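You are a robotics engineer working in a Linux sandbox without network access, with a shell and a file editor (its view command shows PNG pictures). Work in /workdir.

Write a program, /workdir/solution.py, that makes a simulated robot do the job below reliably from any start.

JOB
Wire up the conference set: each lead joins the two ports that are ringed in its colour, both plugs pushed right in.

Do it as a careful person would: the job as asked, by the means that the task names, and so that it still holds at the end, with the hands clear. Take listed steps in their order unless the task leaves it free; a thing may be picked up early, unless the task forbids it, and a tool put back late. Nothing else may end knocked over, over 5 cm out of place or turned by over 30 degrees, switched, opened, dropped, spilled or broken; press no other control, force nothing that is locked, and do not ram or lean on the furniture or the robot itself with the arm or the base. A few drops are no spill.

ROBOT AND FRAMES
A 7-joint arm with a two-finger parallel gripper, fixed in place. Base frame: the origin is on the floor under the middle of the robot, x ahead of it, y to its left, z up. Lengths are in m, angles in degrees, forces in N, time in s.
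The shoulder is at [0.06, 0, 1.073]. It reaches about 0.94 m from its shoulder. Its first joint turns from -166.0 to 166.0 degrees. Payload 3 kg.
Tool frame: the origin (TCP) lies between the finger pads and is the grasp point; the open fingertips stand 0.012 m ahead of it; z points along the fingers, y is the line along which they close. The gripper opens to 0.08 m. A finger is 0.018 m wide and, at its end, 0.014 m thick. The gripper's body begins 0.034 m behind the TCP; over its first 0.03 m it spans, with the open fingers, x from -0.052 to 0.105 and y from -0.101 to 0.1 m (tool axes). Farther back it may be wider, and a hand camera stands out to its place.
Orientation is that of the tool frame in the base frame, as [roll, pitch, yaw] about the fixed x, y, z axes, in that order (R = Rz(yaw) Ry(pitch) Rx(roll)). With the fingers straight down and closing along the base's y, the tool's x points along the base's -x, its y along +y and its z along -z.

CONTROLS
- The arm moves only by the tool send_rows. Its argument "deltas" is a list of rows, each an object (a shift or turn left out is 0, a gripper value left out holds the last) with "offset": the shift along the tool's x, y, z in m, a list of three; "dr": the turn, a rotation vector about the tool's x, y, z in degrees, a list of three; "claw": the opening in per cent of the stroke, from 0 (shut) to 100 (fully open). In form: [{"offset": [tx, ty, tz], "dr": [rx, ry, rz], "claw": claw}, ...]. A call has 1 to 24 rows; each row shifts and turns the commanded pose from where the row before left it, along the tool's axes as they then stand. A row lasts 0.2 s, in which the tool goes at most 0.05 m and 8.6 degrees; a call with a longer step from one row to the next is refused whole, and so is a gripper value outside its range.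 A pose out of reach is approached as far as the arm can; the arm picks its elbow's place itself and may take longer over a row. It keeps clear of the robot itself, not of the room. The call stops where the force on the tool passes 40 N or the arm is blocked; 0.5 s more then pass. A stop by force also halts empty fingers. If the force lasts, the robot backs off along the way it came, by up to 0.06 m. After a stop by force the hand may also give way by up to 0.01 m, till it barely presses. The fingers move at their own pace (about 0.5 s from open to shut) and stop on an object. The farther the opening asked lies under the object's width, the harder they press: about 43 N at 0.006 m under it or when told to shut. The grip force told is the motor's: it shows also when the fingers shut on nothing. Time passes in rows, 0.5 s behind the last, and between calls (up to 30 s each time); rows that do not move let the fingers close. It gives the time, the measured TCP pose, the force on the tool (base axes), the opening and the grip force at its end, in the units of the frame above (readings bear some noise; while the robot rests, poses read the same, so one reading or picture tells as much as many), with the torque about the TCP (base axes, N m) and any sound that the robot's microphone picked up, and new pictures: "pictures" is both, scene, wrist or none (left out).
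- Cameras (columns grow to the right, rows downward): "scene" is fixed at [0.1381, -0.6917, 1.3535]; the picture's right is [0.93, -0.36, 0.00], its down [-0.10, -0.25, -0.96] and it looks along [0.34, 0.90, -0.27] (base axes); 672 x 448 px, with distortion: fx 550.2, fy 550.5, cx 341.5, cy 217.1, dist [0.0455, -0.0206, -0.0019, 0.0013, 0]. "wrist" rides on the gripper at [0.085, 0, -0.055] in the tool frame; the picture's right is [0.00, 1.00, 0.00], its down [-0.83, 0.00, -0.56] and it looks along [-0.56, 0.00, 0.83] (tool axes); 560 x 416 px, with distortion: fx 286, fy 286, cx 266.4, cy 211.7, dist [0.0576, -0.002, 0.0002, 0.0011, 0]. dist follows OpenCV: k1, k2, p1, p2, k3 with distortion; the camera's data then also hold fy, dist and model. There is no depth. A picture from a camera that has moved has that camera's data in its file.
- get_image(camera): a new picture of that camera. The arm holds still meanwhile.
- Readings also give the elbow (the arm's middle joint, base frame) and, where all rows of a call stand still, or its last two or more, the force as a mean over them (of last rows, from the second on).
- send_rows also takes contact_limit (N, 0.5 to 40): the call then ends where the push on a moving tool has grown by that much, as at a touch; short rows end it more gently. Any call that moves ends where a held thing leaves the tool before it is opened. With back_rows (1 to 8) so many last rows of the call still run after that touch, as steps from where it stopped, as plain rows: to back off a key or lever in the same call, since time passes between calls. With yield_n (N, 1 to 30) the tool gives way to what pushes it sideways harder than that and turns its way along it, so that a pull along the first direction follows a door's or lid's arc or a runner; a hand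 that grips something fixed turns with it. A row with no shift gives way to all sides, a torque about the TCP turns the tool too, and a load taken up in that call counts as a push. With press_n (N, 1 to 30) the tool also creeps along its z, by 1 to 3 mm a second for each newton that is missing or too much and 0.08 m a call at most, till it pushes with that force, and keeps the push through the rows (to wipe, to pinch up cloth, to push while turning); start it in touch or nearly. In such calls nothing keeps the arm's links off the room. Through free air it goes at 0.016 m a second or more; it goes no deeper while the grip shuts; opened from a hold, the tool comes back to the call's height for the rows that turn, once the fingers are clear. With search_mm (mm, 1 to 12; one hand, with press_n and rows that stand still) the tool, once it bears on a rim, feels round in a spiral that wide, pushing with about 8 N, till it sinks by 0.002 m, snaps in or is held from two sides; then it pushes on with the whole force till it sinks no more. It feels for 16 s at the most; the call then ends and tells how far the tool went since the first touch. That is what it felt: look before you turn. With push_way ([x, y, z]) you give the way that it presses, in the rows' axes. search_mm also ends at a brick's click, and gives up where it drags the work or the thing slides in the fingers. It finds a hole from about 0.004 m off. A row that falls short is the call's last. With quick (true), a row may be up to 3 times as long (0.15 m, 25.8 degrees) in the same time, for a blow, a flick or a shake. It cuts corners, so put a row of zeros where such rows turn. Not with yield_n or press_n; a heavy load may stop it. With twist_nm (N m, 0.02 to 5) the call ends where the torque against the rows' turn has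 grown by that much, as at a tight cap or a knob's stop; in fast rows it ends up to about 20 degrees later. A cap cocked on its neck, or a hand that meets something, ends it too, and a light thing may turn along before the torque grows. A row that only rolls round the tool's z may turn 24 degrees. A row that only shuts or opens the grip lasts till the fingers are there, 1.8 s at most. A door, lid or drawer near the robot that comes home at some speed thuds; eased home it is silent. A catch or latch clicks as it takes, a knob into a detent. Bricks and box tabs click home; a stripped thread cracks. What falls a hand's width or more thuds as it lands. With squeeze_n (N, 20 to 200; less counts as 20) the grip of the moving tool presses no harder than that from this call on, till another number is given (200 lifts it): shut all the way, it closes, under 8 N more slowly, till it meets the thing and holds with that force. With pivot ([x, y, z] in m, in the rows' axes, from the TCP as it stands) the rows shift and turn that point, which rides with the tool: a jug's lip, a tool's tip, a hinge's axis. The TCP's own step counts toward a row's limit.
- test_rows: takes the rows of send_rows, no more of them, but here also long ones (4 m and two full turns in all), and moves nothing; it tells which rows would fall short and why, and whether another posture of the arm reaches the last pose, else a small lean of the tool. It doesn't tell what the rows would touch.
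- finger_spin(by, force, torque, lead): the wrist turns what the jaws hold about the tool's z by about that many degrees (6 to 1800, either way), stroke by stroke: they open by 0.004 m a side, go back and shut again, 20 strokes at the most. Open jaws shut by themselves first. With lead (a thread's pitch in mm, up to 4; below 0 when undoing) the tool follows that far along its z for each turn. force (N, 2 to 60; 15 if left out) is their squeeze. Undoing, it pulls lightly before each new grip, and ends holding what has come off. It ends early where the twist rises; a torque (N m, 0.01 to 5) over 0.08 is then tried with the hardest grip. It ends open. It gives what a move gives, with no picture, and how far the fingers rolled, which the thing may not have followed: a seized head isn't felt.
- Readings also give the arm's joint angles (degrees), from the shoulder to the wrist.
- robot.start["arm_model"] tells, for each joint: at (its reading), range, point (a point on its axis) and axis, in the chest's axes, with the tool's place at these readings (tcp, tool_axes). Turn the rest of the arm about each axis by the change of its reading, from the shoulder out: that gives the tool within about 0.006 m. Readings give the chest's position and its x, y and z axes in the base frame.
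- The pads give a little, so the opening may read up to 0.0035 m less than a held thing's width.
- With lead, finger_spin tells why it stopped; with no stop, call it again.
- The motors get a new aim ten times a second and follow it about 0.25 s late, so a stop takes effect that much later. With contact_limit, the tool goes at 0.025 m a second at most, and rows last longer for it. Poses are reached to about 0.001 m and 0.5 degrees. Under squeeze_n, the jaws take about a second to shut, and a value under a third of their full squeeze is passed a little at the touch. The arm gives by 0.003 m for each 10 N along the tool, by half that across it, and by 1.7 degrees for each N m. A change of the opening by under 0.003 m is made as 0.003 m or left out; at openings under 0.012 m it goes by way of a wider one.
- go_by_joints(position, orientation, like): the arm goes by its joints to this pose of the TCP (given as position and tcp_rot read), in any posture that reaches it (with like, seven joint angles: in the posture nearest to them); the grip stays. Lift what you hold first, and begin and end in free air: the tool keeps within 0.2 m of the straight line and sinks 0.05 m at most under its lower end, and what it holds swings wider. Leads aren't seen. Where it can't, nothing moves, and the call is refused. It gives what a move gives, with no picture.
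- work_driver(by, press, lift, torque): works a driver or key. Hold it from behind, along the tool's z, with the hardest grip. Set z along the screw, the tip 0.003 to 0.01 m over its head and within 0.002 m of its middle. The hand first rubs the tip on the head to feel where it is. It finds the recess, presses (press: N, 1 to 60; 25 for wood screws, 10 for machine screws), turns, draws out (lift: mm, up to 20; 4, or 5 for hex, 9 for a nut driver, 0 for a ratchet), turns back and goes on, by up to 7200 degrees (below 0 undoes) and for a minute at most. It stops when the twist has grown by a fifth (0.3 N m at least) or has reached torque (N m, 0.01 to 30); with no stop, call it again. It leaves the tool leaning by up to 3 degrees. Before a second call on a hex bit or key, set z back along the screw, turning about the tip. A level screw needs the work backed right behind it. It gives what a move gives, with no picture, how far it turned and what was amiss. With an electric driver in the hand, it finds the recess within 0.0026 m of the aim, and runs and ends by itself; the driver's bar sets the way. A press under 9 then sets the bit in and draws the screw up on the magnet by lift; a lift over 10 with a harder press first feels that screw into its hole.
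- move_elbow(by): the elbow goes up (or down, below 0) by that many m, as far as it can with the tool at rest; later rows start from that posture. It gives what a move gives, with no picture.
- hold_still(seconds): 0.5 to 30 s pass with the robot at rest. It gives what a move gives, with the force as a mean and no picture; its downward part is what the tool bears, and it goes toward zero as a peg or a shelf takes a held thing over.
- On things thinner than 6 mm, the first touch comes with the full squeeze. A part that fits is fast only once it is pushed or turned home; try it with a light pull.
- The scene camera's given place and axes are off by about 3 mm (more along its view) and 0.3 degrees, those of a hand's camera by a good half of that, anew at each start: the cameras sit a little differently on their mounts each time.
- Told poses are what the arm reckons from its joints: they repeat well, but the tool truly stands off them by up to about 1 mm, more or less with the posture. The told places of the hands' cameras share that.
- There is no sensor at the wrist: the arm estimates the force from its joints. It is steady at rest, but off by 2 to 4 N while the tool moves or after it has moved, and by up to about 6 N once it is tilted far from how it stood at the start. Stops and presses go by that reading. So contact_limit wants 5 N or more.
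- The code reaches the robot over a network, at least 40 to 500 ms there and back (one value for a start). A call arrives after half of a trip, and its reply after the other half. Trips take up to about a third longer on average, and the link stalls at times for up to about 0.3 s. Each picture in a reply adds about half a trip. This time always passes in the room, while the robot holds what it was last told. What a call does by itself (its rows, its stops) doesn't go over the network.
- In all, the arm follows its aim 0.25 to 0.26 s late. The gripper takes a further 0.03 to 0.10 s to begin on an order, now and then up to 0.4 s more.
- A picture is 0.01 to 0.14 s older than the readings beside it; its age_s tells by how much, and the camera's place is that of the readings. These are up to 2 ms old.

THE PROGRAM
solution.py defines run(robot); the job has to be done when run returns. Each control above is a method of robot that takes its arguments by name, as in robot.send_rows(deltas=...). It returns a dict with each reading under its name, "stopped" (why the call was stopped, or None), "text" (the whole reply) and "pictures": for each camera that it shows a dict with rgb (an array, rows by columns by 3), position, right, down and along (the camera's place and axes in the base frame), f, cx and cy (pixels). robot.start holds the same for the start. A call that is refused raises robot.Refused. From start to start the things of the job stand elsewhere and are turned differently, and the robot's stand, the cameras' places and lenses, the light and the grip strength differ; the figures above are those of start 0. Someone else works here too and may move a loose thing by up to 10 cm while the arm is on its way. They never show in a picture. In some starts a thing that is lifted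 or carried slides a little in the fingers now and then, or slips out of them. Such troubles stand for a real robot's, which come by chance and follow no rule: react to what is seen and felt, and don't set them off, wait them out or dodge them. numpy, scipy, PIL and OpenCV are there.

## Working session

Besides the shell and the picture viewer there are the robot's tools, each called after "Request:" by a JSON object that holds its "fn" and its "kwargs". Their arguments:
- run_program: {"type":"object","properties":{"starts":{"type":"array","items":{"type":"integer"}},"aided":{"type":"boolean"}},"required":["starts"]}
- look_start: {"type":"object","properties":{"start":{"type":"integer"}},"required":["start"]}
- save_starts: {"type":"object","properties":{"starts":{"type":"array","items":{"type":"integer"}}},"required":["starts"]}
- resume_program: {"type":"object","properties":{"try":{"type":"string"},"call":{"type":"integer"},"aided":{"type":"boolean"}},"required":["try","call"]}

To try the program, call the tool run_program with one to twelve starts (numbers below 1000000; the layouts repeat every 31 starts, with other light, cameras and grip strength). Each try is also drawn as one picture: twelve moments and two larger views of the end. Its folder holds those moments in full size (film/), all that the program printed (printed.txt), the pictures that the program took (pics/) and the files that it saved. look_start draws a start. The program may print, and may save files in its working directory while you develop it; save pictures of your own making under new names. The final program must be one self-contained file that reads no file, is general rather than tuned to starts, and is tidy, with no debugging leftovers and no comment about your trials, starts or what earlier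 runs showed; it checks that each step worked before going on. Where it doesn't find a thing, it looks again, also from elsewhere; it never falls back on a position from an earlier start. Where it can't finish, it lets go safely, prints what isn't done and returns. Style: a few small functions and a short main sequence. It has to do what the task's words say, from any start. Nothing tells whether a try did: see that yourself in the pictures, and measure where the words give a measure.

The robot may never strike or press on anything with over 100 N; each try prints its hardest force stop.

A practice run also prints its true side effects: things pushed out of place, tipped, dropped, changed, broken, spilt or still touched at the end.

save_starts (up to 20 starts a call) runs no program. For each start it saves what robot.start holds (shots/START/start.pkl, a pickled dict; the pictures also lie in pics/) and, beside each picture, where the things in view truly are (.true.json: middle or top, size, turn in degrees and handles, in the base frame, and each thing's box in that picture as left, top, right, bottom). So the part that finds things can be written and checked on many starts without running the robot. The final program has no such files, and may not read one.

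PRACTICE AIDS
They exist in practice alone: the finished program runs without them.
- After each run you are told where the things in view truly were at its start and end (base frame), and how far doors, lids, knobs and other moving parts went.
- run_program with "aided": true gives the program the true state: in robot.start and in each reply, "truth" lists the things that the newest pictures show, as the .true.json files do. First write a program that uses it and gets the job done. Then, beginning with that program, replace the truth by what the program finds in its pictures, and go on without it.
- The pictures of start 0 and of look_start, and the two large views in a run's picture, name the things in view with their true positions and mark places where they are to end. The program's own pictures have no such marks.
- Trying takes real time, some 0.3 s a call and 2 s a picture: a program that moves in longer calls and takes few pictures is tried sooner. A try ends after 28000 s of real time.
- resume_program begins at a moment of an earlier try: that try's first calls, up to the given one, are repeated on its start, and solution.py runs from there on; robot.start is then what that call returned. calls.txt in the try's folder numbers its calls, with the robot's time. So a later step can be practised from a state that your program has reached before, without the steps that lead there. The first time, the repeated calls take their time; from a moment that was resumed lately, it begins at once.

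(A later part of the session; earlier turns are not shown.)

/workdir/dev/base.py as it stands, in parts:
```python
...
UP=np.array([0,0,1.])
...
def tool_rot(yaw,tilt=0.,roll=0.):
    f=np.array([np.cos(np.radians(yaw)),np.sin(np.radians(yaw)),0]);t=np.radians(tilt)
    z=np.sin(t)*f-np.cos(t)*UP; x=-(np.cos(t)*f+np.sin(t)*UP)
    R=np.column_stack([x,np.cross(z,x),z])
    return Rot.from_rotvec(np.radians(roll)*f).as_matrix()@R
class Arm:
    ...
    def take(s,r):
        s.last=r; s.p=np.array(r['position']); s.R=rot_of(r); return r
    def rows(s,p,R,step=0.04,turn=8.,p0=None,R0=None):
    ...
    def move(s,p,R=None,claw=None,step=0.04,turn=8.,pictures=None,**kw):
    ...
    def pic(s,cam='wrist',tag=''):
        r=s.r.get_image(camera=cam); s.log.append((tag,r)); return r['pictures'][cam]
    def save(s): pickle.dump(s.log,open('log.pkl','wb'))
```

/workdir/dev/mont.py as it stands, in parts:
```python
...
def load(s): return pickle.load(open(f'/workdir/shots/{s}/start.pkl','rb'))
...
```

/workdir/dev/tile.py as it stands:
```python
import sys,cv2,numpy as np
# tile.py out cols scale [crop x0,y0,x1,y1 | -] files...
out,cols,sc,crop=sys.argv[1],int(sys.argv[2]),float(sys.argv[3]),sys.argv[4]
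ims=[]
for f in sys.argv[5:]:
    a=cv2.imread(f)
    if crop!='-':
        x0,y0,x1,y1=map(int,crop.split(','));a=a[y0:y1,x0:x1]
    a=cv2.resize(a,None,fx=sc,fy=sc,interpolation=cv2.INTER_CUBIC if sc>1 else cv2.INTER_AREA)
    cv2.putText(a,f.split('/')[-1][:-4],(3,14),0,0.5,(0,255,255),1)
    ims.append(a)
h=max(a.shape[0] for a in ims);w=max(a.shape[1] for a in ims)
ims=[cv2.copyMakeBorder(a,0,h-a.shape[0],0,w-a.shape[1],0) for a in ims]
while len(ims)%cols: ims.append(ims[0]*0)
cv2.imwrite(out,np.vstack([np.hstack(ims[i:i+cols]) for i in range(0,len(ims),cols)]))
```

View /workdir/viz/a.png

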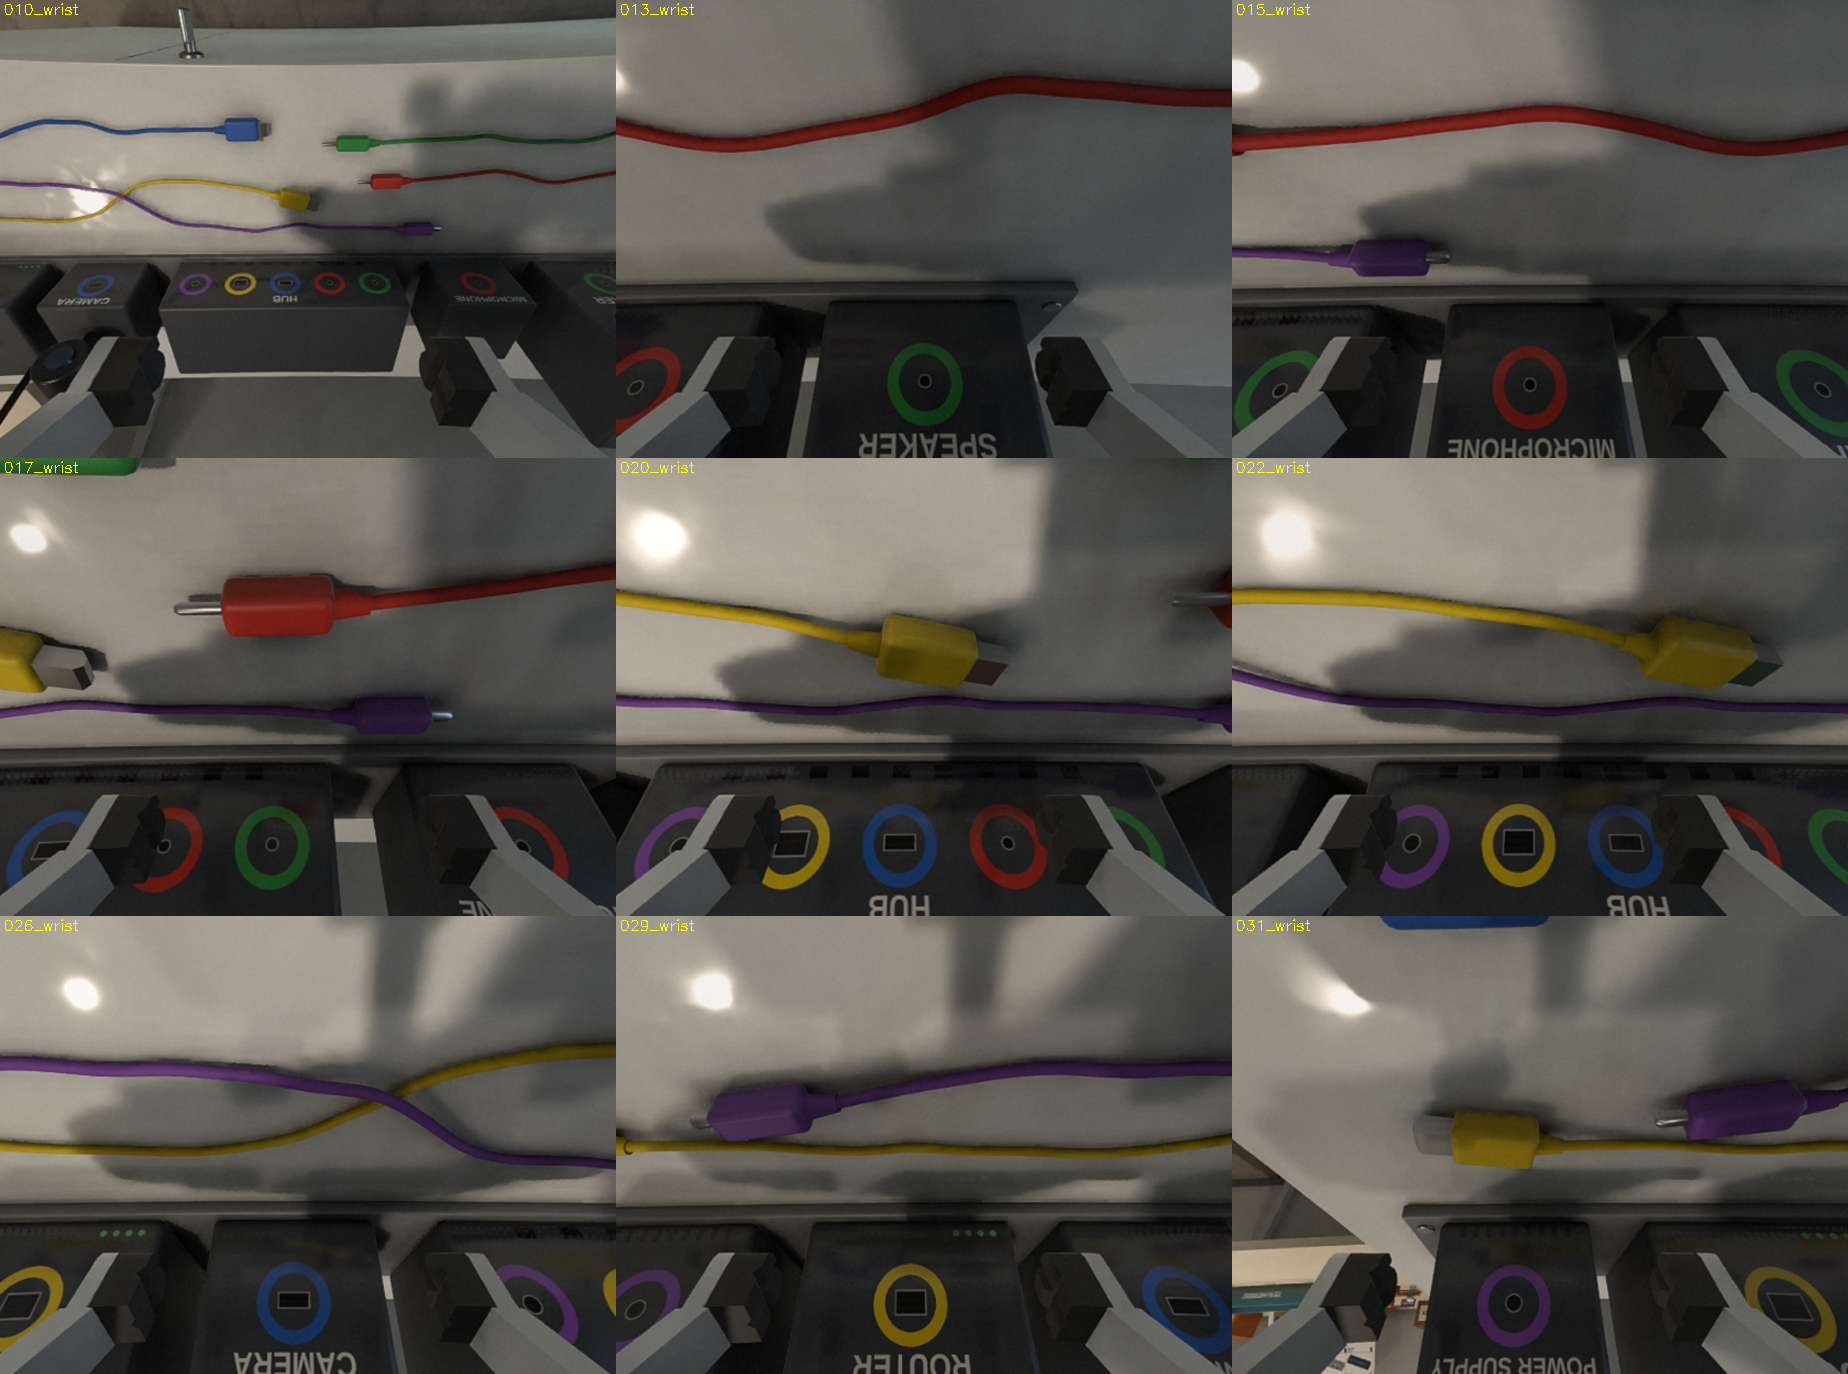

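View /workdir/viz/b.png

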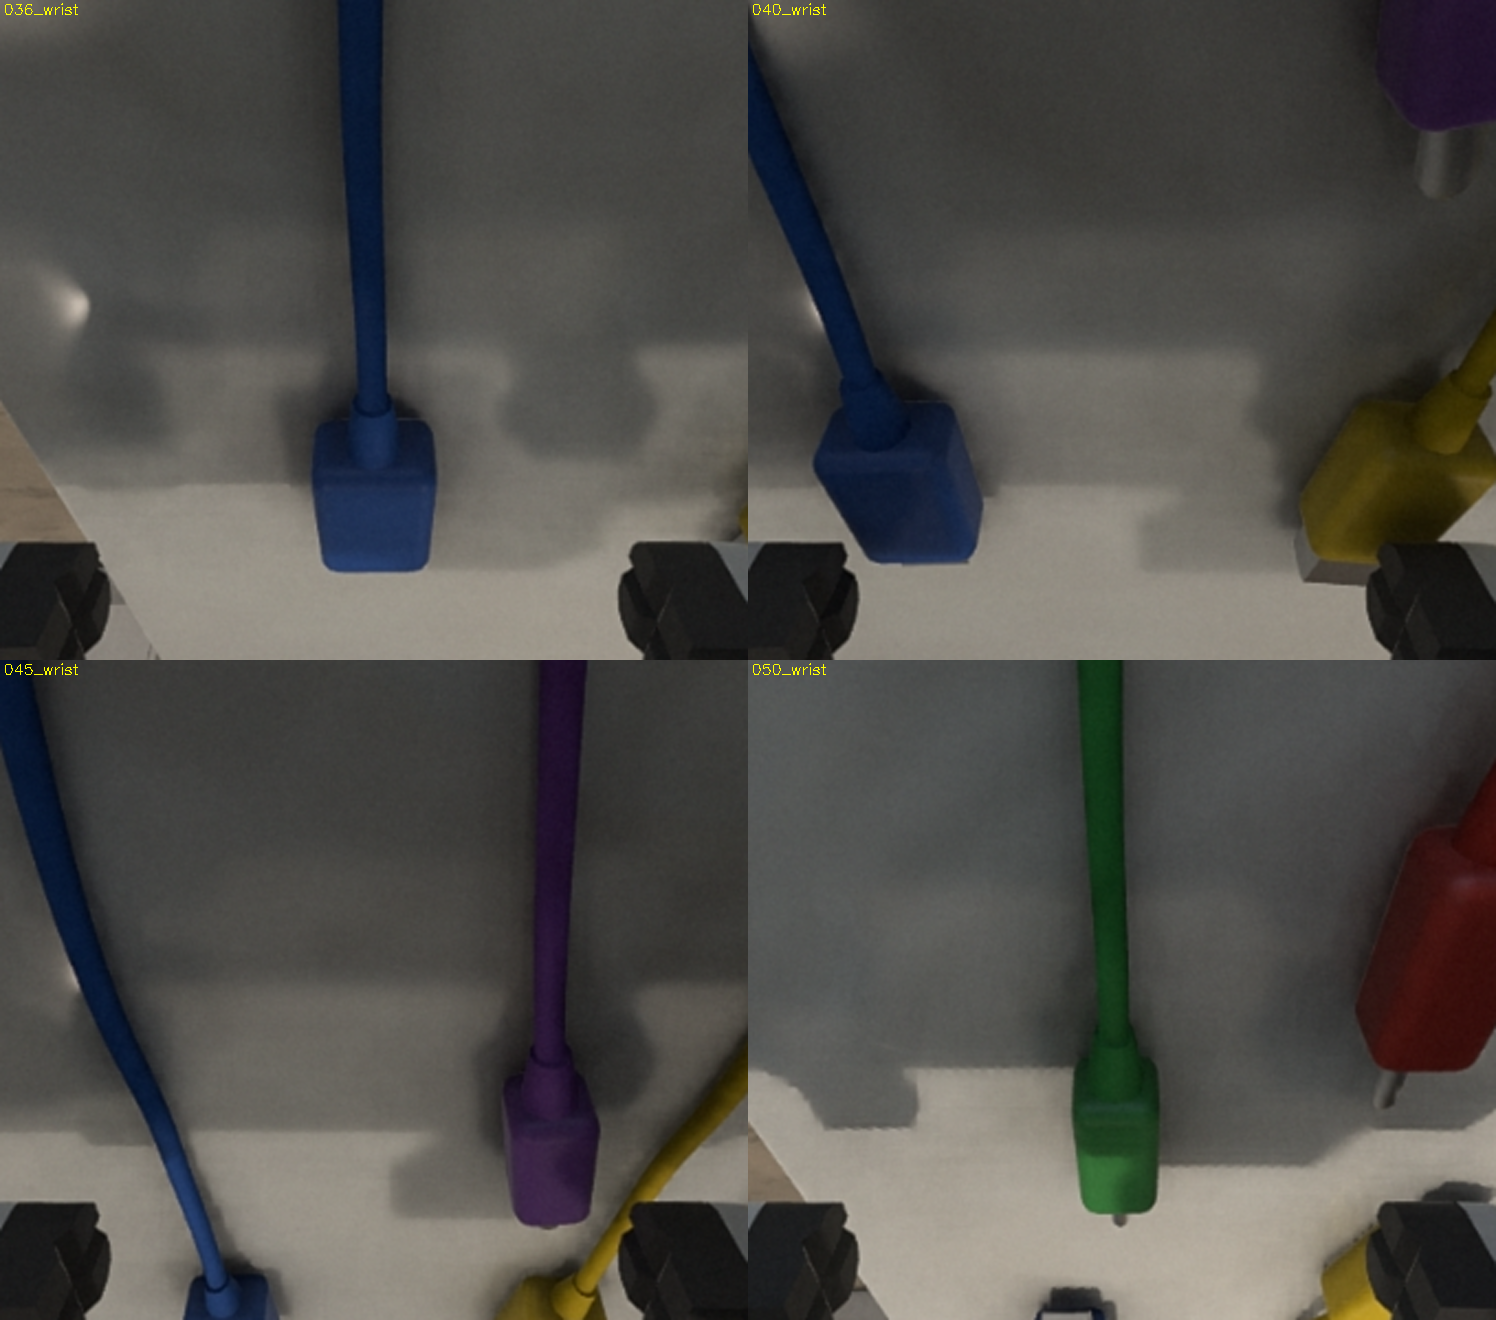

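```bash
cd /workdir; cat > dev/cam.py <<'E'
import numpy as np,cv2,json
def loadpic(f):
    p=json.load(open(f[:-4]+'.json'))
    p={k:(np.array(v) if isinstance(v,list) else v) for k,v in p.items()}
    p['rgb']=cv2.imread(f)[:,:,::-1].copy();return p
def KM(p): return np.array([[p['f'],0,p['cx']],[0,p['fy'],p['cy']],[0,0,1]])
def AX(p): return np.array([p['right'],p['down'],p['along']])
def ray(p,uv):
    x=cv2.undistortPoints(np.array([[uv]],float),KM(p),np.array(p['dist']))[0,0]
    r=x[0]*p['right']+x[1]*p['down']+p['along'];return r/np.linalg.norm(r)
def proj(p,X):
    X=np.asarray(X,float);c=(X.reshape(-1,3)-p['position'])@AX(p).T
    x=c[:,0]/c[:,2];y=c[:,1]/c[:,2];r2=x*x+y*y;k1,k2,p1,p2,k3=p['dist']
    k=1+k1*r2+k2*r2*r2
    xd=x*k+2*p1*x*y+p2*(r2+2*x*x);yd=y*k+p1*(r2+2*y*y)+2*p2*x*y
    return np.stack([xd*p['f']+p['cx'],yd*p['fy']+p['cy']],-1).reshape(X.shape[:-1]+(2,))
def tri(obs):
    A=np.zeros((3,3));b=np.zeros(3)
    for p,uv in obs:
        r=ray(p,uv);M=np.eye(3)-np.outer(r,r);A+=M;b+=M@p['position']
    return np.linalg.solve(A,b)
def rect(p,o,e1,e2,r1,r2,res,grid=0.01):
    a=np.arange(r1[0],r1[1],res);b=np.arange(r2[0],r2[1],res)
    X=o+a[None,:,None]*e1+b[:,None,None]*e2
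    m=proj(p,X).astype(np.float32)
    im=cv2.remap(p['rgb'][:,:,::-1].copy(),m[...,0],m[...,1],cv2.INTER_CUBIC)
    im=(255*(im/255.)**0.7).astype(np.uint8)
    if grid:
        ov=im.copy()
        for g in np.arange(np.ceil(r1[0]/grid),r1[1]/grid):
            x=int(round((g*grid-r1[0])/res));cv2.line(ov,(x,0),(x,9999),(0,255,255),1);cv2.putText(im,'%d'%round(g*grid*1e3),(x+2,12),0,0.4,(0,255,0))
        for g in np.arange(np.ceil(r2[0]/grid),r2[1]/grid):
            y=int(round((g*grid-r2[0])/res));cv2.line(ov,(0,y),(9999,y),(0,255,255),1);cv2.putText(im,'%d'%round(g*grid*1e3),(2,y-2),0,0.4,(0,255,0))
        im=cv2.addWeighted(im,0.75,ov,0.25,0)
    return im
E
cat > dev/t1.py <<'E'
from cam import *
from base import *
p=loadpic('../runs/003_start0/pics/002_scene.png')
R=tool_rot(-20.9);t=np.array([0.2689,-0.33,1.1993])
print(R.T@(p['position']-t))
im=rect(p,t-0.017*R[:,1],-R[:,0],R[:,2],(-0.12,0.07),(-0.12,0.03),0.00025)
p=loadpic('../runs/003_start0/pics/008_scene.png')
R=tool_rot(-111)
im2=rect(p,t-0.052*R[:,0],R[:,1],R[:,2],(-0.08,0.08),(-0.12,0.03),0.00025)
cv2.imwrite('../viz/a.png',np.hstack([im,im2]))
E
cd dev; python3 t1.py
```

```text
[-0.00683819 -0.38456309 -0.1542    ]
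```

View /workdir/viz/a.png

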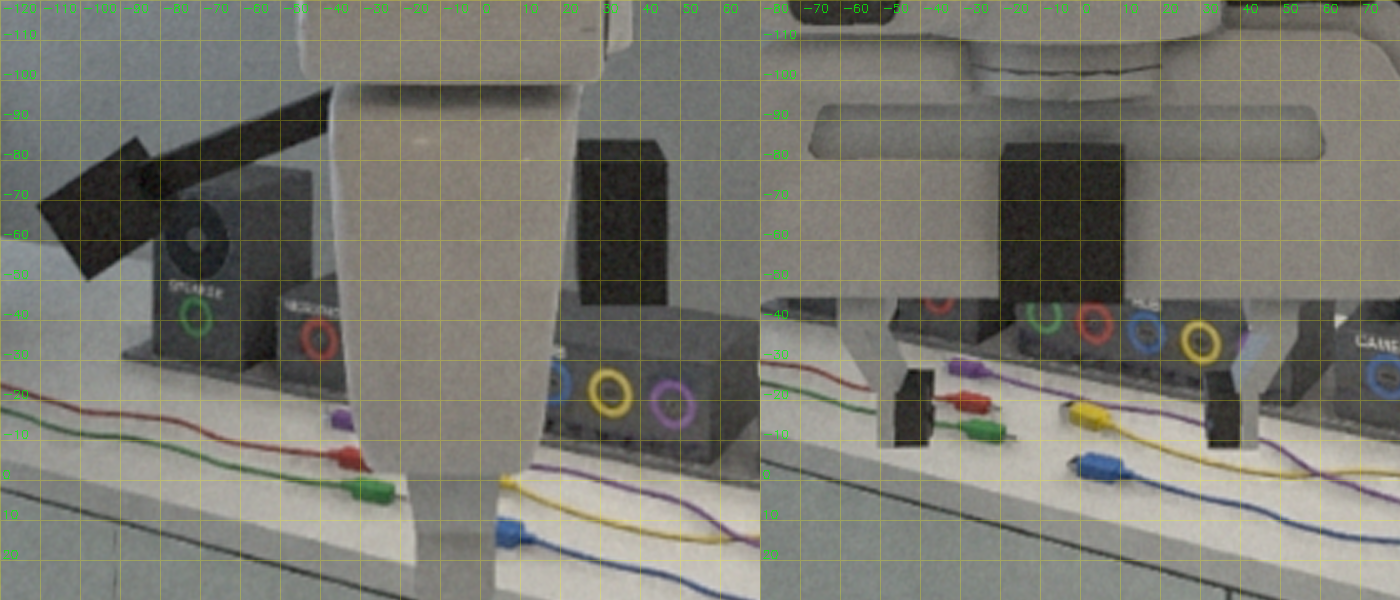

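```bash
cd /workdir; cat > dev/e2.py <<'E'
def run(robot):
    a=Arm(robot)
    v=np.array([.7507,.6606,0]);u=np.array([v[1],-v[0],0]);o=np.array([0.472,0.1,0.926])
    W=lambda U,V,Z:o+U*u+V*v+Z*UP
    yaw=np.degrees(np.arctan2(v[1],v[0]))
    for U in (-0.45,-0.3,-0.15,0,0.15,0.3):
        a.move(W(U,0.1,0.16),tool_rot(yaw,35)); print(U,a.err,a.last['joint angles'],a.last['force']); a.pic()
    for U in (0.3,0.15,0,-0.15,-0.3,-0.45):
        a.move(W(U,0.1,0.09),tool_rot(yaw,30)); print(U,a.err,a.last['joint angles'],a.last['force']); a.pic()
    a.move(W(-0.3,0.1,0.25),tool_rot(yaw-90,0))
    a.move(W(-0.3,0.2,0.28),tool_rot(yaw-90,0));a.pic()
    a.move(W(0.0,0.2,0.25),tool_rot(yaw-90,0));a.pic()
    a.move(W(0.03,0.2,0.17),tool_rot(yaw-90,10));a.pic()
    # plugs from above
    for U,V in [(0.348,0.055),(0.351,0.132),(0.271,0.117),(-0.056,0.048),(-0.157,0.061),(-0.195,0.1)]:
        a.move(W(U,0.1,0.1),tool_rot(yaw,0));
        a.move(W(U,V+0.07,0.06) if V<0.08 else W(U,0.14,0.06),tool_rot(yaw,0));print(U,a.err,a.last['joint angles'],a.last['force']); a.pic()
    a.save()
E
cat dev/base.py dev/e2.py > solution.py
```

```text
(no output)
```

Request:
{"fn": "run_program", "kwargs": {"starts": [0], "aided": true}}

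```text
start 0: the program ran to its end; ended at 45 s after 49 calls; force stops 0; side effects: none; picture: runs/004_start0/film.png
truly, at the start (base frame, m): green lead middle [0.264, 0.426, 0.928]; green plug middle [0.113, 0.594, 0.932], turned 42.0 degrees; green plug middle [0.414, 0.259, 0.932], turned -138.0 degrees; blue lead middle [0.607, 0.025, 0.929]; blue plug middle [0.471, 0.174, 0.932], turned 42.0 degrees; blue plug middle [0.744, -0.125, 0.932], turned -138.0 degrees; red lead middle [0.289, 0.453, 0.929]; red plug middle [0.161, 0.593, 0.932], turned 43.0 degrees; red plug middle [0.418, 0.313, 0.932], turned -137.0 degrees; yellow lead middle [0.648, 0.094, 0.928]; yellow plug middle [0.493, 0.259, 0.932], turned 27.0 degrees; yellow plug middle [0.804, -0.076, 0.932], turned -147.0 degrees; purple lead middle [0.585, 0.178, 0.929]; purple plug middle [0.43, 0.386, 0.932], turned 42.0 degrees; purple plug middle [0.74, -0.026, 0.932], turned -129.0 degrees; white cupboard right key middle [0.471, 0.099, 0.856], turned to 0.0 degrees (shut 0.0, open 90.0)
truly, at the end (base frame, m): green lead middle [0.264, 0.426, 0.928]; green plug middle [0.113, 0.594, 0.932], turned 42.0 degrees; green plug middle [0.414, 0.259, 0.932], turned -138.0 degrees; blue lead middle [0.607, 0.025, 0.929]; blue plug middle [0.471, 0.174, 0.932], turned 42.0 degrees; blue plug middle [0.744, -0.125, 0.932], turned -138.0 degrees; red lead middle [0.289, 0.453, 0.929]; red plug middle [0.161, 0.593, 0.932], turned 43.0 degrees; red plug middle [0.418, 0.313, 0.932], turned -137.0 degrees; yellow lead middle [0.648, 0.094, 0.928]; yellow plug middle [0.493, 0.259, 0.932], turned 27.0 degrees; yellow plug middle [0.804, -0.076, 0.932], turned -147.0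 degrees; purple lead middle [0.585, 0.178, 0.929]; purple plug middle [0.43, 0.386, 0.932], turned 42.0 degrees; purple plug middle [0.74, -0.026, 0.932], turned -129.0 degrees; white cupboard right key middle [0.471, 0.099, 0.856], turned to 0.0 degrees (shut 0.0, open 90.0)
truly, parts that move: white cupboard right key turns from 0 (shut) to 90 (open) degrees: 0 at the start, 0 to 0 on the way, 0 at the end
-0.45 (array([-0.4 ,  0.02,  0.5 ]), array([0.13, 0.2 , 0.04])) [22.3, -19.4, 48.2, 142.2, -8.6, 21.0, 38.8] [-0.9, -1.6, -0.2]
-0.3 (array([ 0.81,  0.23, -0.9 ]), array([-0.32, -0.2 ,  0.12])) [33.8, -24.2, 21.4, 153.9, 2.1, 14.5, 12.8] [-0.3, 1.1, -1.2]
-0.15 (array([-0.18, -0.16,  0.5 ]), array([-0.27, -0.2 ,  0.04])) [39.4, -24.8, -3.5, 155.5, 7.9, 14.4, -12.6] [0.0, -1.4, -2.1]
0 (array([ 0.73, -0.36,  1.6 ]), array([ 0.11,  0.3 , -0.13])) [44.5, -19.5, -26.4, 146.9, 15.2, 19.2, -37.4] [-0.3, 0.8, -0.8]
0.15 (array([-0.56,  0.34,  1.  ]), array([ 0.27, -0.3 , -0.04])) [51.4, -5.8, -47.7, 129.8, 35.0, 30.0, -65.5] [0.2, 0.6, -2.6]
0.3 (array([ 0.55, -0.25,  0.2 ]), array([-0.1 ,  0.2 , -0.29])) [36.6, 22.6, -53.1, 102.7, 58.8, 55.1, -85.0] [0.5, -0.9, -1.3]
0.3 (array([-0.55, -0.15, -0.6 ]), array([ 0.12, -0.2 ,  0.21])) [35.5, 28.9, -51.0, 104.3, 61.7, 52.2, -87.3] [0.9, -2.4, -0.7]
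0.15 (array([ 0.14,  0.34, -0.1 ]), array([-0.03,  0.2 , -0.05])) [57.7, 5.7, -54.3, 129.3, 46.6, 30.9, -74.2] [-1.3, 1.0, -2.5]
0 (array([0.13, 0.64, 0.6 ]), array([0.22, 0.2 , 0.04])) [56.3, -11.9, -37.7, 148.4, 17.5, 14.1, -39.8] [1.2, -1.7, -2.3]
-0.15 (array([-0.08, -0.77,  0.5 ]), array([ 0.12, -0.3 ,  0.39])) [45.1, -16.1, -9.9, 157.2, 2.9, 8.6, -8.8] [0.3, 0.3, -2.2]
-0.3 (array([-0.69, -0.27,  1.2 ]), array([-0.13, -0.3 , -0.05])) [34.7, -15.4, 19.2, 155.2, -8.8, 9.9, 21.5] [-0.2, -1.4, -1.4]
-0.45 (array([-1.2 , -0.38, -0.7 ]), array([ 0.12,  0.2 , -0.13])) [28.4, -7.1, 41.0, 142.5, -30.0, 18.9, 55.2] [2.7, -0.3, -1.1]
0.348 (array([ 0.07,  0.17, -0.7 ]), array([-0.  ,  0.1 ,  0.45])) [-16.2, 40.7, 14.7, 72.5, -10.4, 68.1, -42.0] [1.2, 0.0, -0.8]
0.351 (array([-0.57,  0.41,  0.  ]), array([ 0.  ,  0.2 , -0.15])) [-14.7, 43.7, 14.4, 67.2, -10.6, 70.4, -42.0] [1.6, 0.4, -0.8]
0.271 (array([-0.42,  0.26,  0.2 ]), array([-0.1 , -0.3 , -0.05])) [-15.7, 31.6, 18.4, 88.1, -10.5, 61.9, -36.4] [0.2, -0.5, -0.5]
-0.056 (array([0.11, 0.31, 0.4 ]), array([-0.2 ,  0.1 ,  0.05])) [-5.1, 0.5, 30.5, 131.4, -0.2, 48.3, -15.7] [-0.3, 0.5, 0.5]
-0.157 (array([ 0.67,  0.8 , -0.2 ]), array([-0.2 ,  0.3 ,  0.05])) [0.3, -0.2, 36.5, 132.2, 0.4, 48.3, -4.8] [0.0, 0.5, 0.6]
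-0.195 (array([0.32, 1.13, 0.3 ]), array([0.1 , 0.  , 0.15])) [2.1, 1.1, 39.1, 131.0, -1.0, 48.2, 0.8] [0.3, -0.3, -0.7]
```

```bash
cd /workdir; P=runs/004_start0/pics; ls $P/*wrist.png | xargs -n1 basename | tr '\n' ' '; python3 dev/tile.py viz/a.png 3 1.0 - $(ls $P/*wrist.png | sed -n '2p;4p;6p;9p;11p;13,16p')
```

```text
000_wrist.png 002_wrist.png 004_wrist.png 007_wrist.png 009_wrist.png 011_wrist.png 013_wrist.png 016_wrist.png 018_wrist.png 020_wrist.png 022_wrist.png 025_wrist.png 027_wrist.png 031_wrist.png 033_wrist.png 035_wrist.png 039_wrist.png 042_wrist.png 046_wrist.png 049_wrist.png 053_wrist.png 056_wrist.png 
```

View /workdir/viz/a.png

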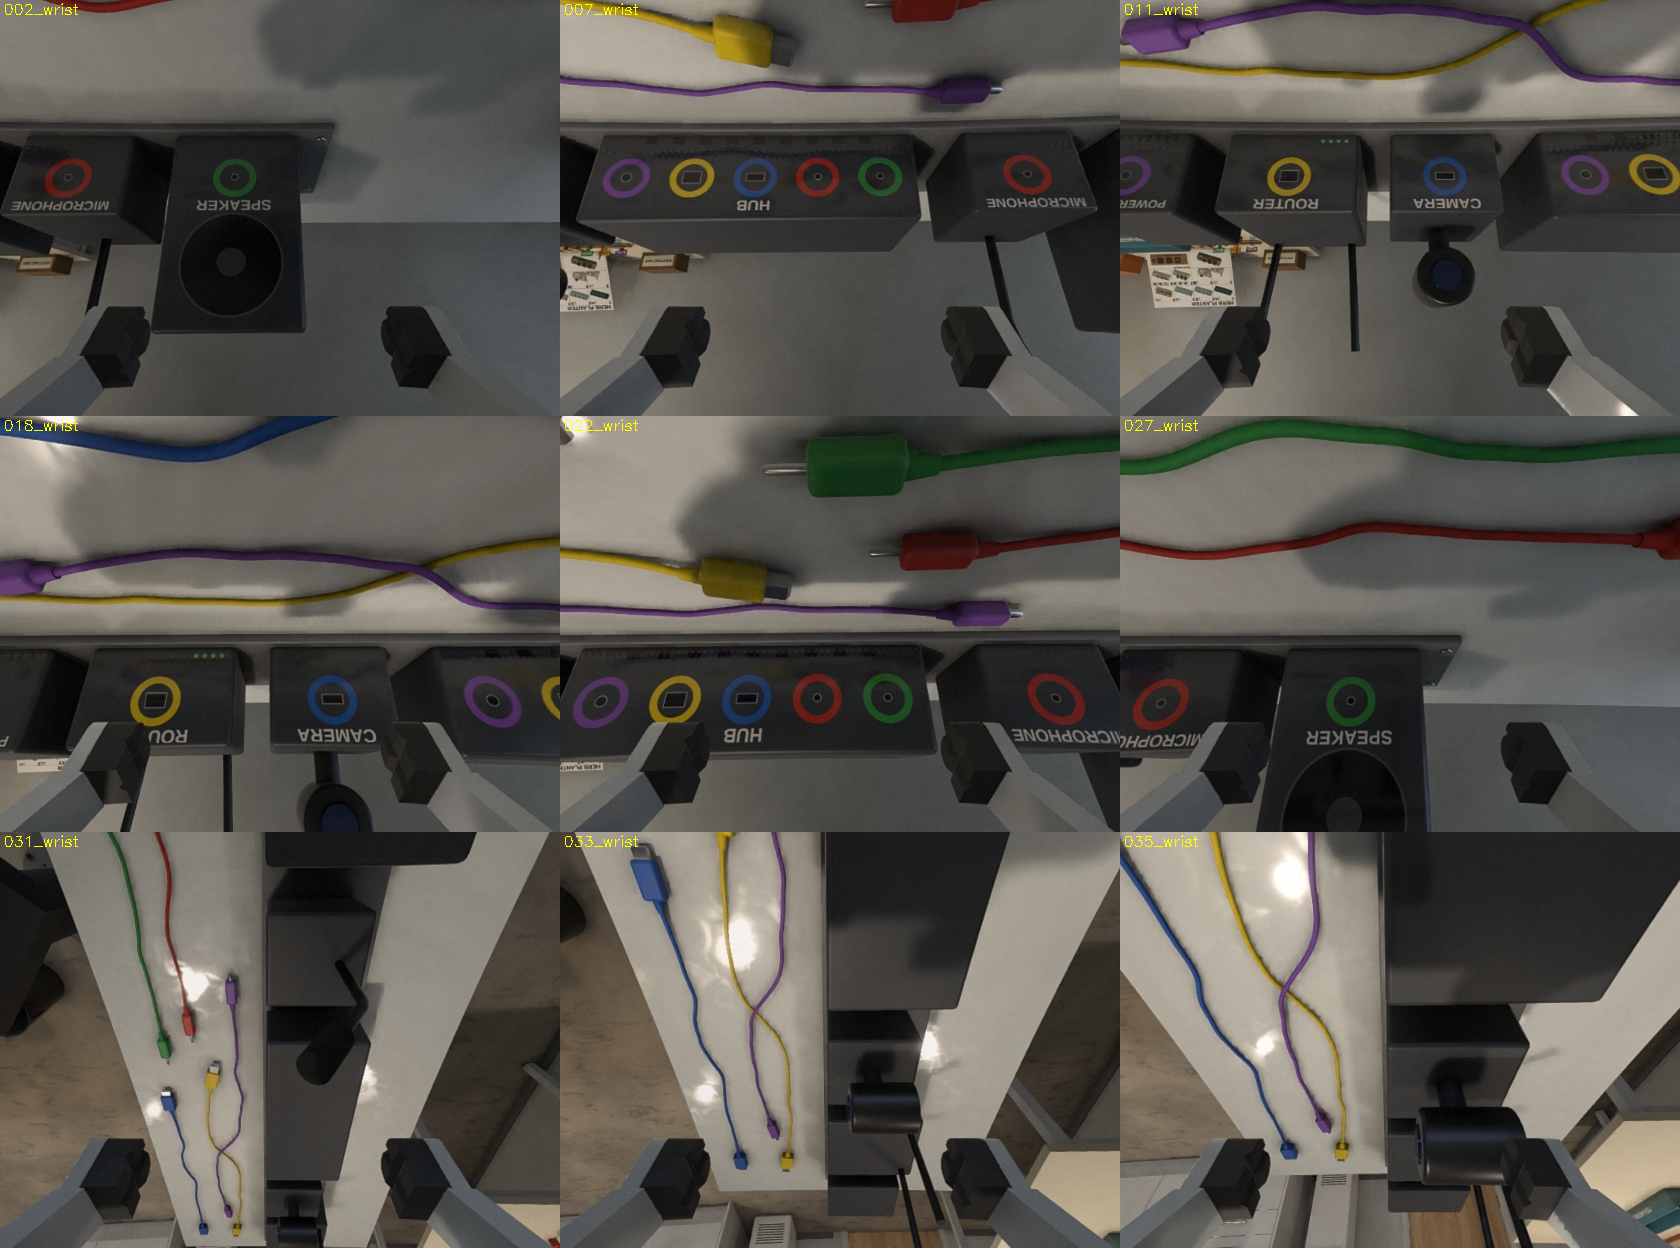

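```bash
cd /workdir/dev; cat > t2.py <<'E'
from cam import *
import glob
from scipy.optimize import least_squares
from scipy.spatial.transform import Rotation as Rot
v=np.array([.7507,.6606,0]);u=np.array([v[1],-v[0],0]);o=np.array([0.472,0.1,0.926]);UP=np.array([0,0,1.])
HUE=dict(g=65,r=3,b=108,y=24,p=138)
ports=[('g',-.41),('r',-.305),('g',-.194),('r',-.146),('b',-.097),('y',-.0485),('p',0),('b',.105),('y',.225),('p',.344)]
fs=sorted(glob.glob('../runs/004_start0/pics/*wrist.png'))+sorted(glob.glob('../runs/003_start0/pics/*wrist.png'))[2:12]
obs=[]
for f in fs:
    p=loadpic(f)
    hsv=cv2.cvtColor(p['rgb'],cv2.COLOR_RGB2HSV).astype(int)
    for c,h in HUE.items():
        m=((np.abs((hsv[...,0]-h+90)%180-90)<14)&(hsv[...,1]>90)&(hsv[...,2]>40)).astype(np.uint8)
        cs,hi=cv2.findContours(m,cv2.RETR_CCOMP,cv2.CHAIN_APPROX_NONE)
        for i,k in enumerate(cs):
            if hi[0,i,3]>=0 and cv2.contourArea(k)>150:
                out=cs[hi[0,i,3]]
                if not 1.5<cv2.contourArea(out)/cv2.contourArea(k)<3.5: continue
                e=cv2.fitEllipse(out)
                if abs(np.pi/4*e[1][0]*e[1][1]/cv2.contourArea(out)-1)>0.01: continue
                for j,(cc,U) in enumerate(ports):
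                    if cc==c and np.linalg.norm(proj(p,o+U*u+0.2*v+0.046*UP)-e[0])<40:
                        obs.append((j,p,out[:,0].astype(float),k[:,0].astype(float)))
print(len(obs),np.bincount([x[0] for x in obs]))
def und(p,pts): 
    x=cv2.undistortPoints(pts[:,None],KM(p),p['dist'])[:,0];return np.c_[x,np.ones(len(x))]
O=[(j,p,und(p,a[::3]),und(p,b[::3])) for j,p,a,b in obs]
def res(x,cal=True):
    yaw=x[0];vv=np.array([np.cos(yaw),np.sin(yaw),0]);uu=np.array([vv[1],-vv[0],0])
    r=[]
    for j,p,a,b in O:
        A=AX(p);pos=p['position']+x[4:7]@A;A=Rot.from_rotvec(x[7:10]).as_matrix().T@A
        C=o+x[10+3*j]*uu+x[11+3*j]*vv+x[12+3*j]*UP
        for pts,rad,sg in((a,x[1],1),(b,x[2],-1)):
            d=pts@A;t=((C-pos)@vv)/(d@vv);X=pos+d*t[:,None]
            r.append((np.linalg.norm(X-C,axis=1)-rad+sg*x[3]*t/286)/t*286)
    r.append(x[4:7]/0.002*3);r.append(x[7:10]/0.003*3)
    return np.concatenate(r)
x0=np.r_[np.arctan2(v[1],v[0]),0.017,0.012,0,np.zeros(6),np.array([[U,0.2,0.046] for c,U in ports]).ravel()]
s=least_squares(res,x0,loss='soft_l1',x_scale='jac');x=s.x
print(np.degrees(x[0]),x[1:4],x[4:7]*1e3,np.degrees(x[7:10]),np.std(s.fun));print((x[10:].reshape(-1,3)*1e3).round(1))
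np.save('cal0.npy',x)
E
python3 t2.py
```

```text
68 [5 8 8 9 8 7 7 8 5 3]
41.35847465904607 [ 0.01656156  0.01162635 -0.25554105] [ 0.08946814 -3.35812651  5.40872306] [-0.1078797   0.00720169  0.30359746] 0.8171887319210791
[[-425.1  199.    49. ]
 [-300.   199.4   49. ]
 [-190.9  199.9   49. ]
 [-142.9  200.    49. ]
 [ -94.8  200.1   49. ]
 [ -46.7  200.3   48.8]
 [   1.3  200.5   49. ]
 [ 105.3  200.4   48.9]
 [ 225.4  200.5   48.9]
 [ 345.5  201.9   48.9]]
```

```bash
cd /workdir/dev; cat > t3.py <<'E'
from cam import *
from scipy.spatial.transform import Rotation as Rot
v=np.array([.7507,.6606,0]);u=np.array([v[1],-v[0],0]);o=np.array([0.472,0.1,0.926]);UP=np.array([0,0,1.])
x=np.load('cal0.npy')
def L(n,run='004_start0'):
    p=loadpic(f'../runs/{run}/pics/{n:03d}_wrist.png');A=AX(p);p['position']=p['position']+x[4:7]@A;A=Rot.from_rotvec(x[7:10]).as_matrix().T@A
    p['right'],p['down'],p['along']=A;return p
a=rect(L(2),o+0.1995*v,u,-UP,(-0.48,-0.26),(-0.17,0.01),0.0003)
b=rect(L(11),o+0.2*v,u,-UP,(0.0,0.28),(-0.17,0.01),0.0003)
cv2.imwrite('../viz/a.png',np.hstack([a,b]))
ims=[]
for n,(U,V) in zip((39,42,46,53),[(0.348,0.055),(0.351,0.132),(0.271,0.117),(-0.157,0.061)]):
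    ims.append(rect(L(n),o+U*u+V*v+0.0095*UP,u,-v,(-0.04,0.04),(-0.02,0.02),0.0001,0.005))
cv2.imwrite('../viz/b.png',np.vstack([np.hstack(ims[:2]),np.hstack(ims[2:])]))
E
python3 t3.py
```

```text
(no output)
```

View /workdir/viz/a.png

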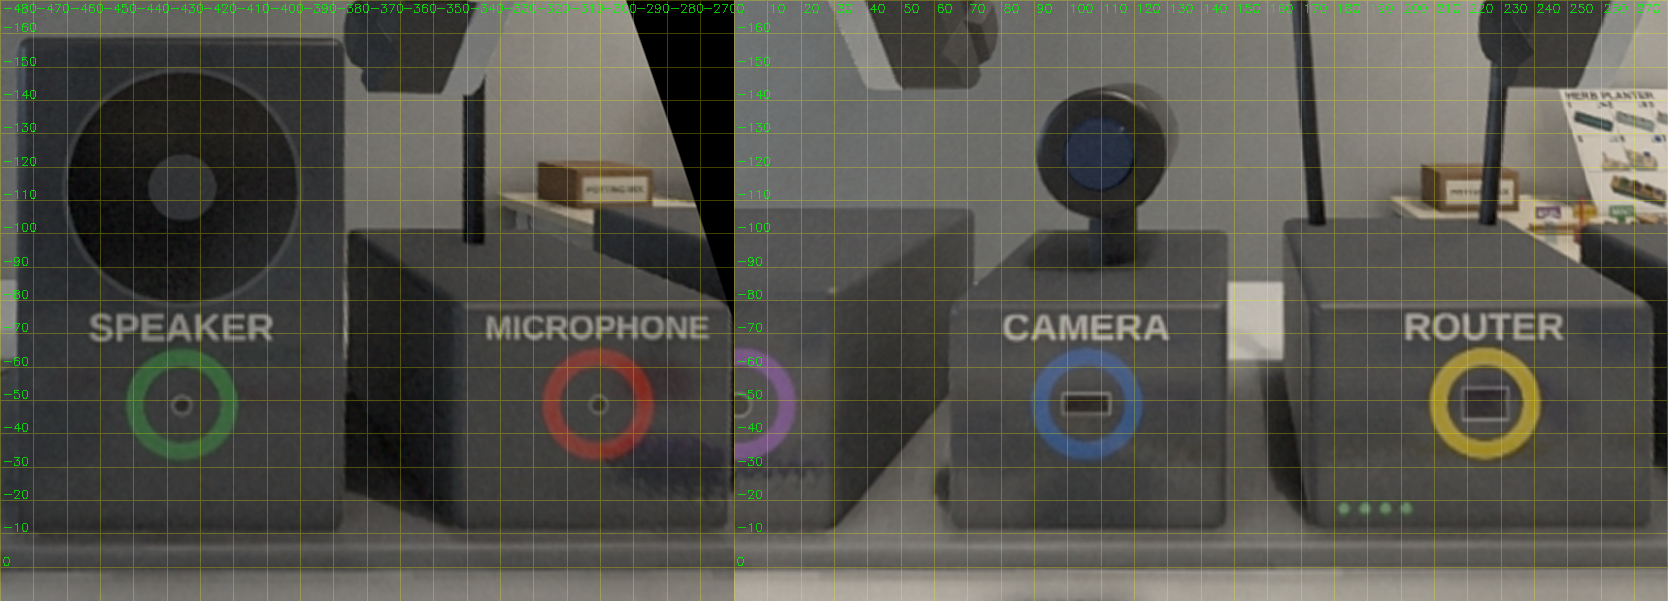

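View /workdir/viz/b.png

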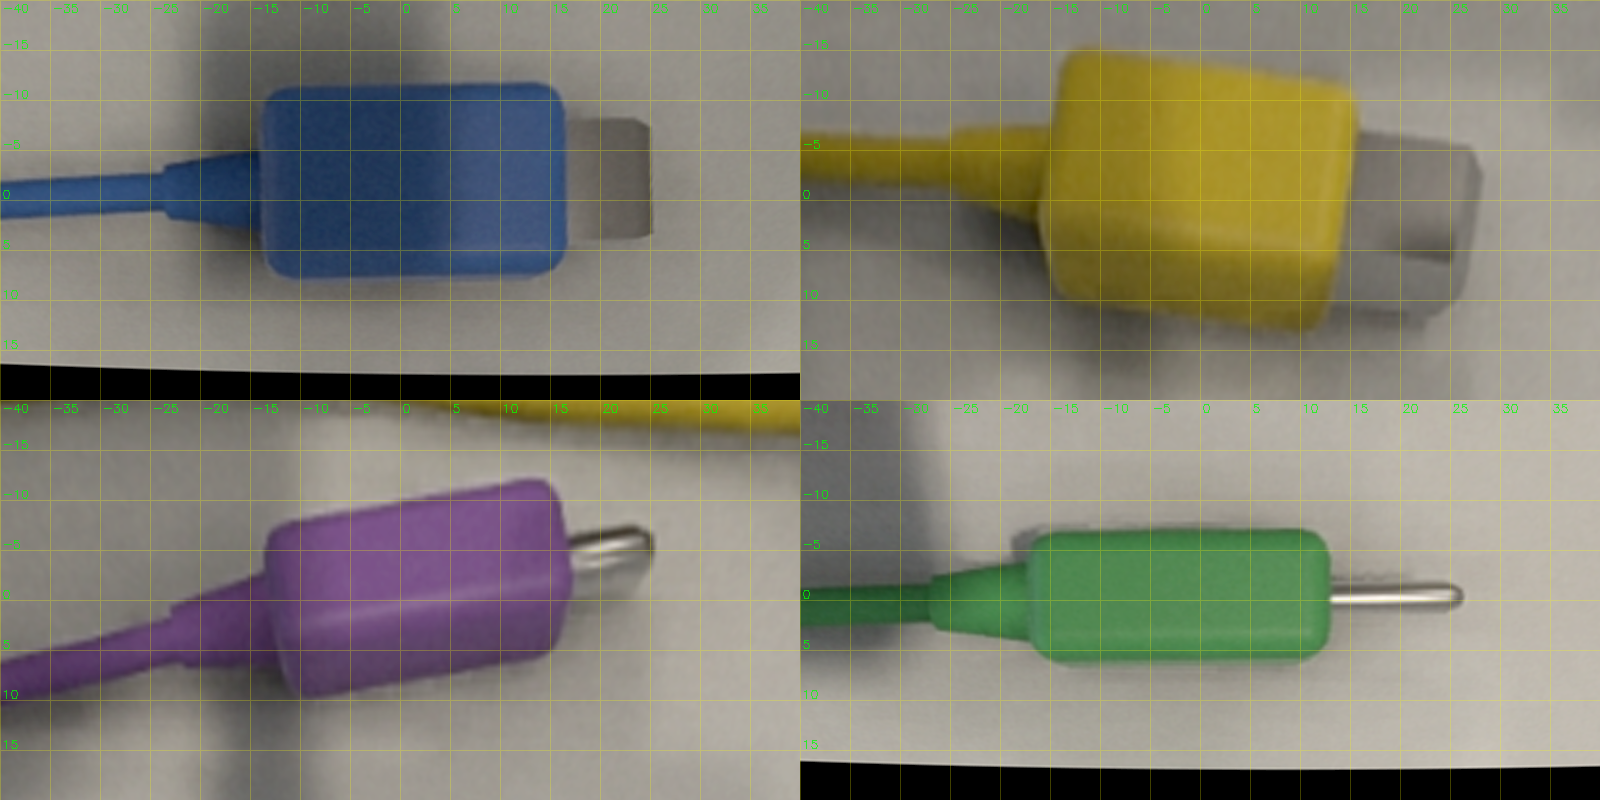

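```bash
cd /workdir; cat >> dev/base.py <<'E'
v=np.array([.7506,.6608,0]);u=np.array([v[1],-v[0],0]);o=np.array([0.472,0.1,0.926])
W=lambda U,V,Z:o+U*u+V*v+Z*UP
YAW=np.degrees(np.arctan2(v[1],v[0]))
def loc(p): return np.round([(p-o)@u*1e3,(p-o)@v*1e3,(p-o)[2]*1e3],1)
def locf(f): f=np.array(f); return np.round([f@u,f@v,f[2]],1)
def plugs(a,show=True):
    r=a.r.get_image(camera='scene'); t=r['truth']
    t=t['things'] if isinstance(t,dict) else t
    P=[x for x in t if 'plug' in x['name']]
    if show: print('  '.join('%s%s y%d t%d'%(x['name'][0],loc(np.array(x['centre'])).round().astype(int),(x['yaw']-YAW+180)%360-180,x['tilt']) for x in P))
    return P
def rep(a,tag=''):
    r=a.last; print(tag,loc(a.p),'F',locf(r['force']),'T',r['torque'],'op',r['opening'],r['grip_force'],r['stopped'],[ (k,r[k]) for k in r if k not in('stopped','text','clock','position','tcp_rot','force','torque','opening','grip_force','joint angles','elbow','chest position','chest axes','pictures','truth','joints allow a turn about the tool\'s z of')])
E
cat > dev/e3.py <<'E'
def run(robot):
    a=Arm(robot)
    # calibration views
    for U,V,Z,yw,t,ro in [(-0.1,0.1,0.12,0,25,0),(-0.17,0.12,0.13,-45,20,0),(-0.02,0.12,0.13,45,20,0),(-0.1,0.12,0.15,0,10,25),(-0.1,0.12,0.15,0,10,-25),(-0.1,0.13,0.13,0,-5,0),(-0.1,0.1,0.16,0,45,0)]:
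        a.move(W(U,V,Z),tool_rot(YAW+yw,t,ro));a.pic()
    a.move(W(-0.3,0.0,0.15),tool_rot(YAW-90,0),claw=100);a.pic()
    a.move(a.p,claw=40);a.r.hold_still(seconds=0.5);a.pic()
    plugs(a)
    th=20;R=tool_rot(YAW-90,th);g=0.020
    front=W(-0.158+0.013,0.061,0.0065)
    h=0.0155
    tcp=front-(g+(h-0.0065)*np.tan(np.radians(th)))*u+(h-0.0065)*UP
    a.move(tcp+0.04*UP,R);a.move(tcp,R,step=0.01);rep(a,'down');a.pic()
    a.take(robot.send_rows(deltas=[{'claw':0}]));rep(a,'closed');a.pic()
    tip=a.R.T@(front+0.014*u-a.p);print(tip)
    a.move(a.p+0.045*UP,R,step=0.015);rep(a,'up');a.pic();plugs(a)
    R=tool_rot(YAW,th)
    port=W(-0.1915,0.2,0.047)
    a.move(port-0.04*v-R@tip,R,step=0.015,turn=5);rep(a,'pre');a.pic();plugs(a)
    a.move(port-0.005*v-R@tip,R,step=0.01);rep(a,'pre');a.pic();plugs(a)
    a.save()
    for k in range(14):
        a.take(robot.send_rows(deltas=[{'offset':(R.T@v*0.002).tolist()}]));rep(a,k)
        if np.linalg.norm(a.last['force'])>25:break
    print(a.last['text'])
    a.pic();plugs(a)
    a.take(robot.send_rows(deltas=[{'claw':35}]));rep(a,'open');a.pic()
    a.move(a.p+0.05*UP-0.02*v,R);a.pic();plugs(a)
    a.move(a.p+0.1*UP,tool_rot(YAW,0));a.pic();plugs(a)
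E
cat dev/base.py dev/e3.py > solution.py
```

```text
(no output)
```

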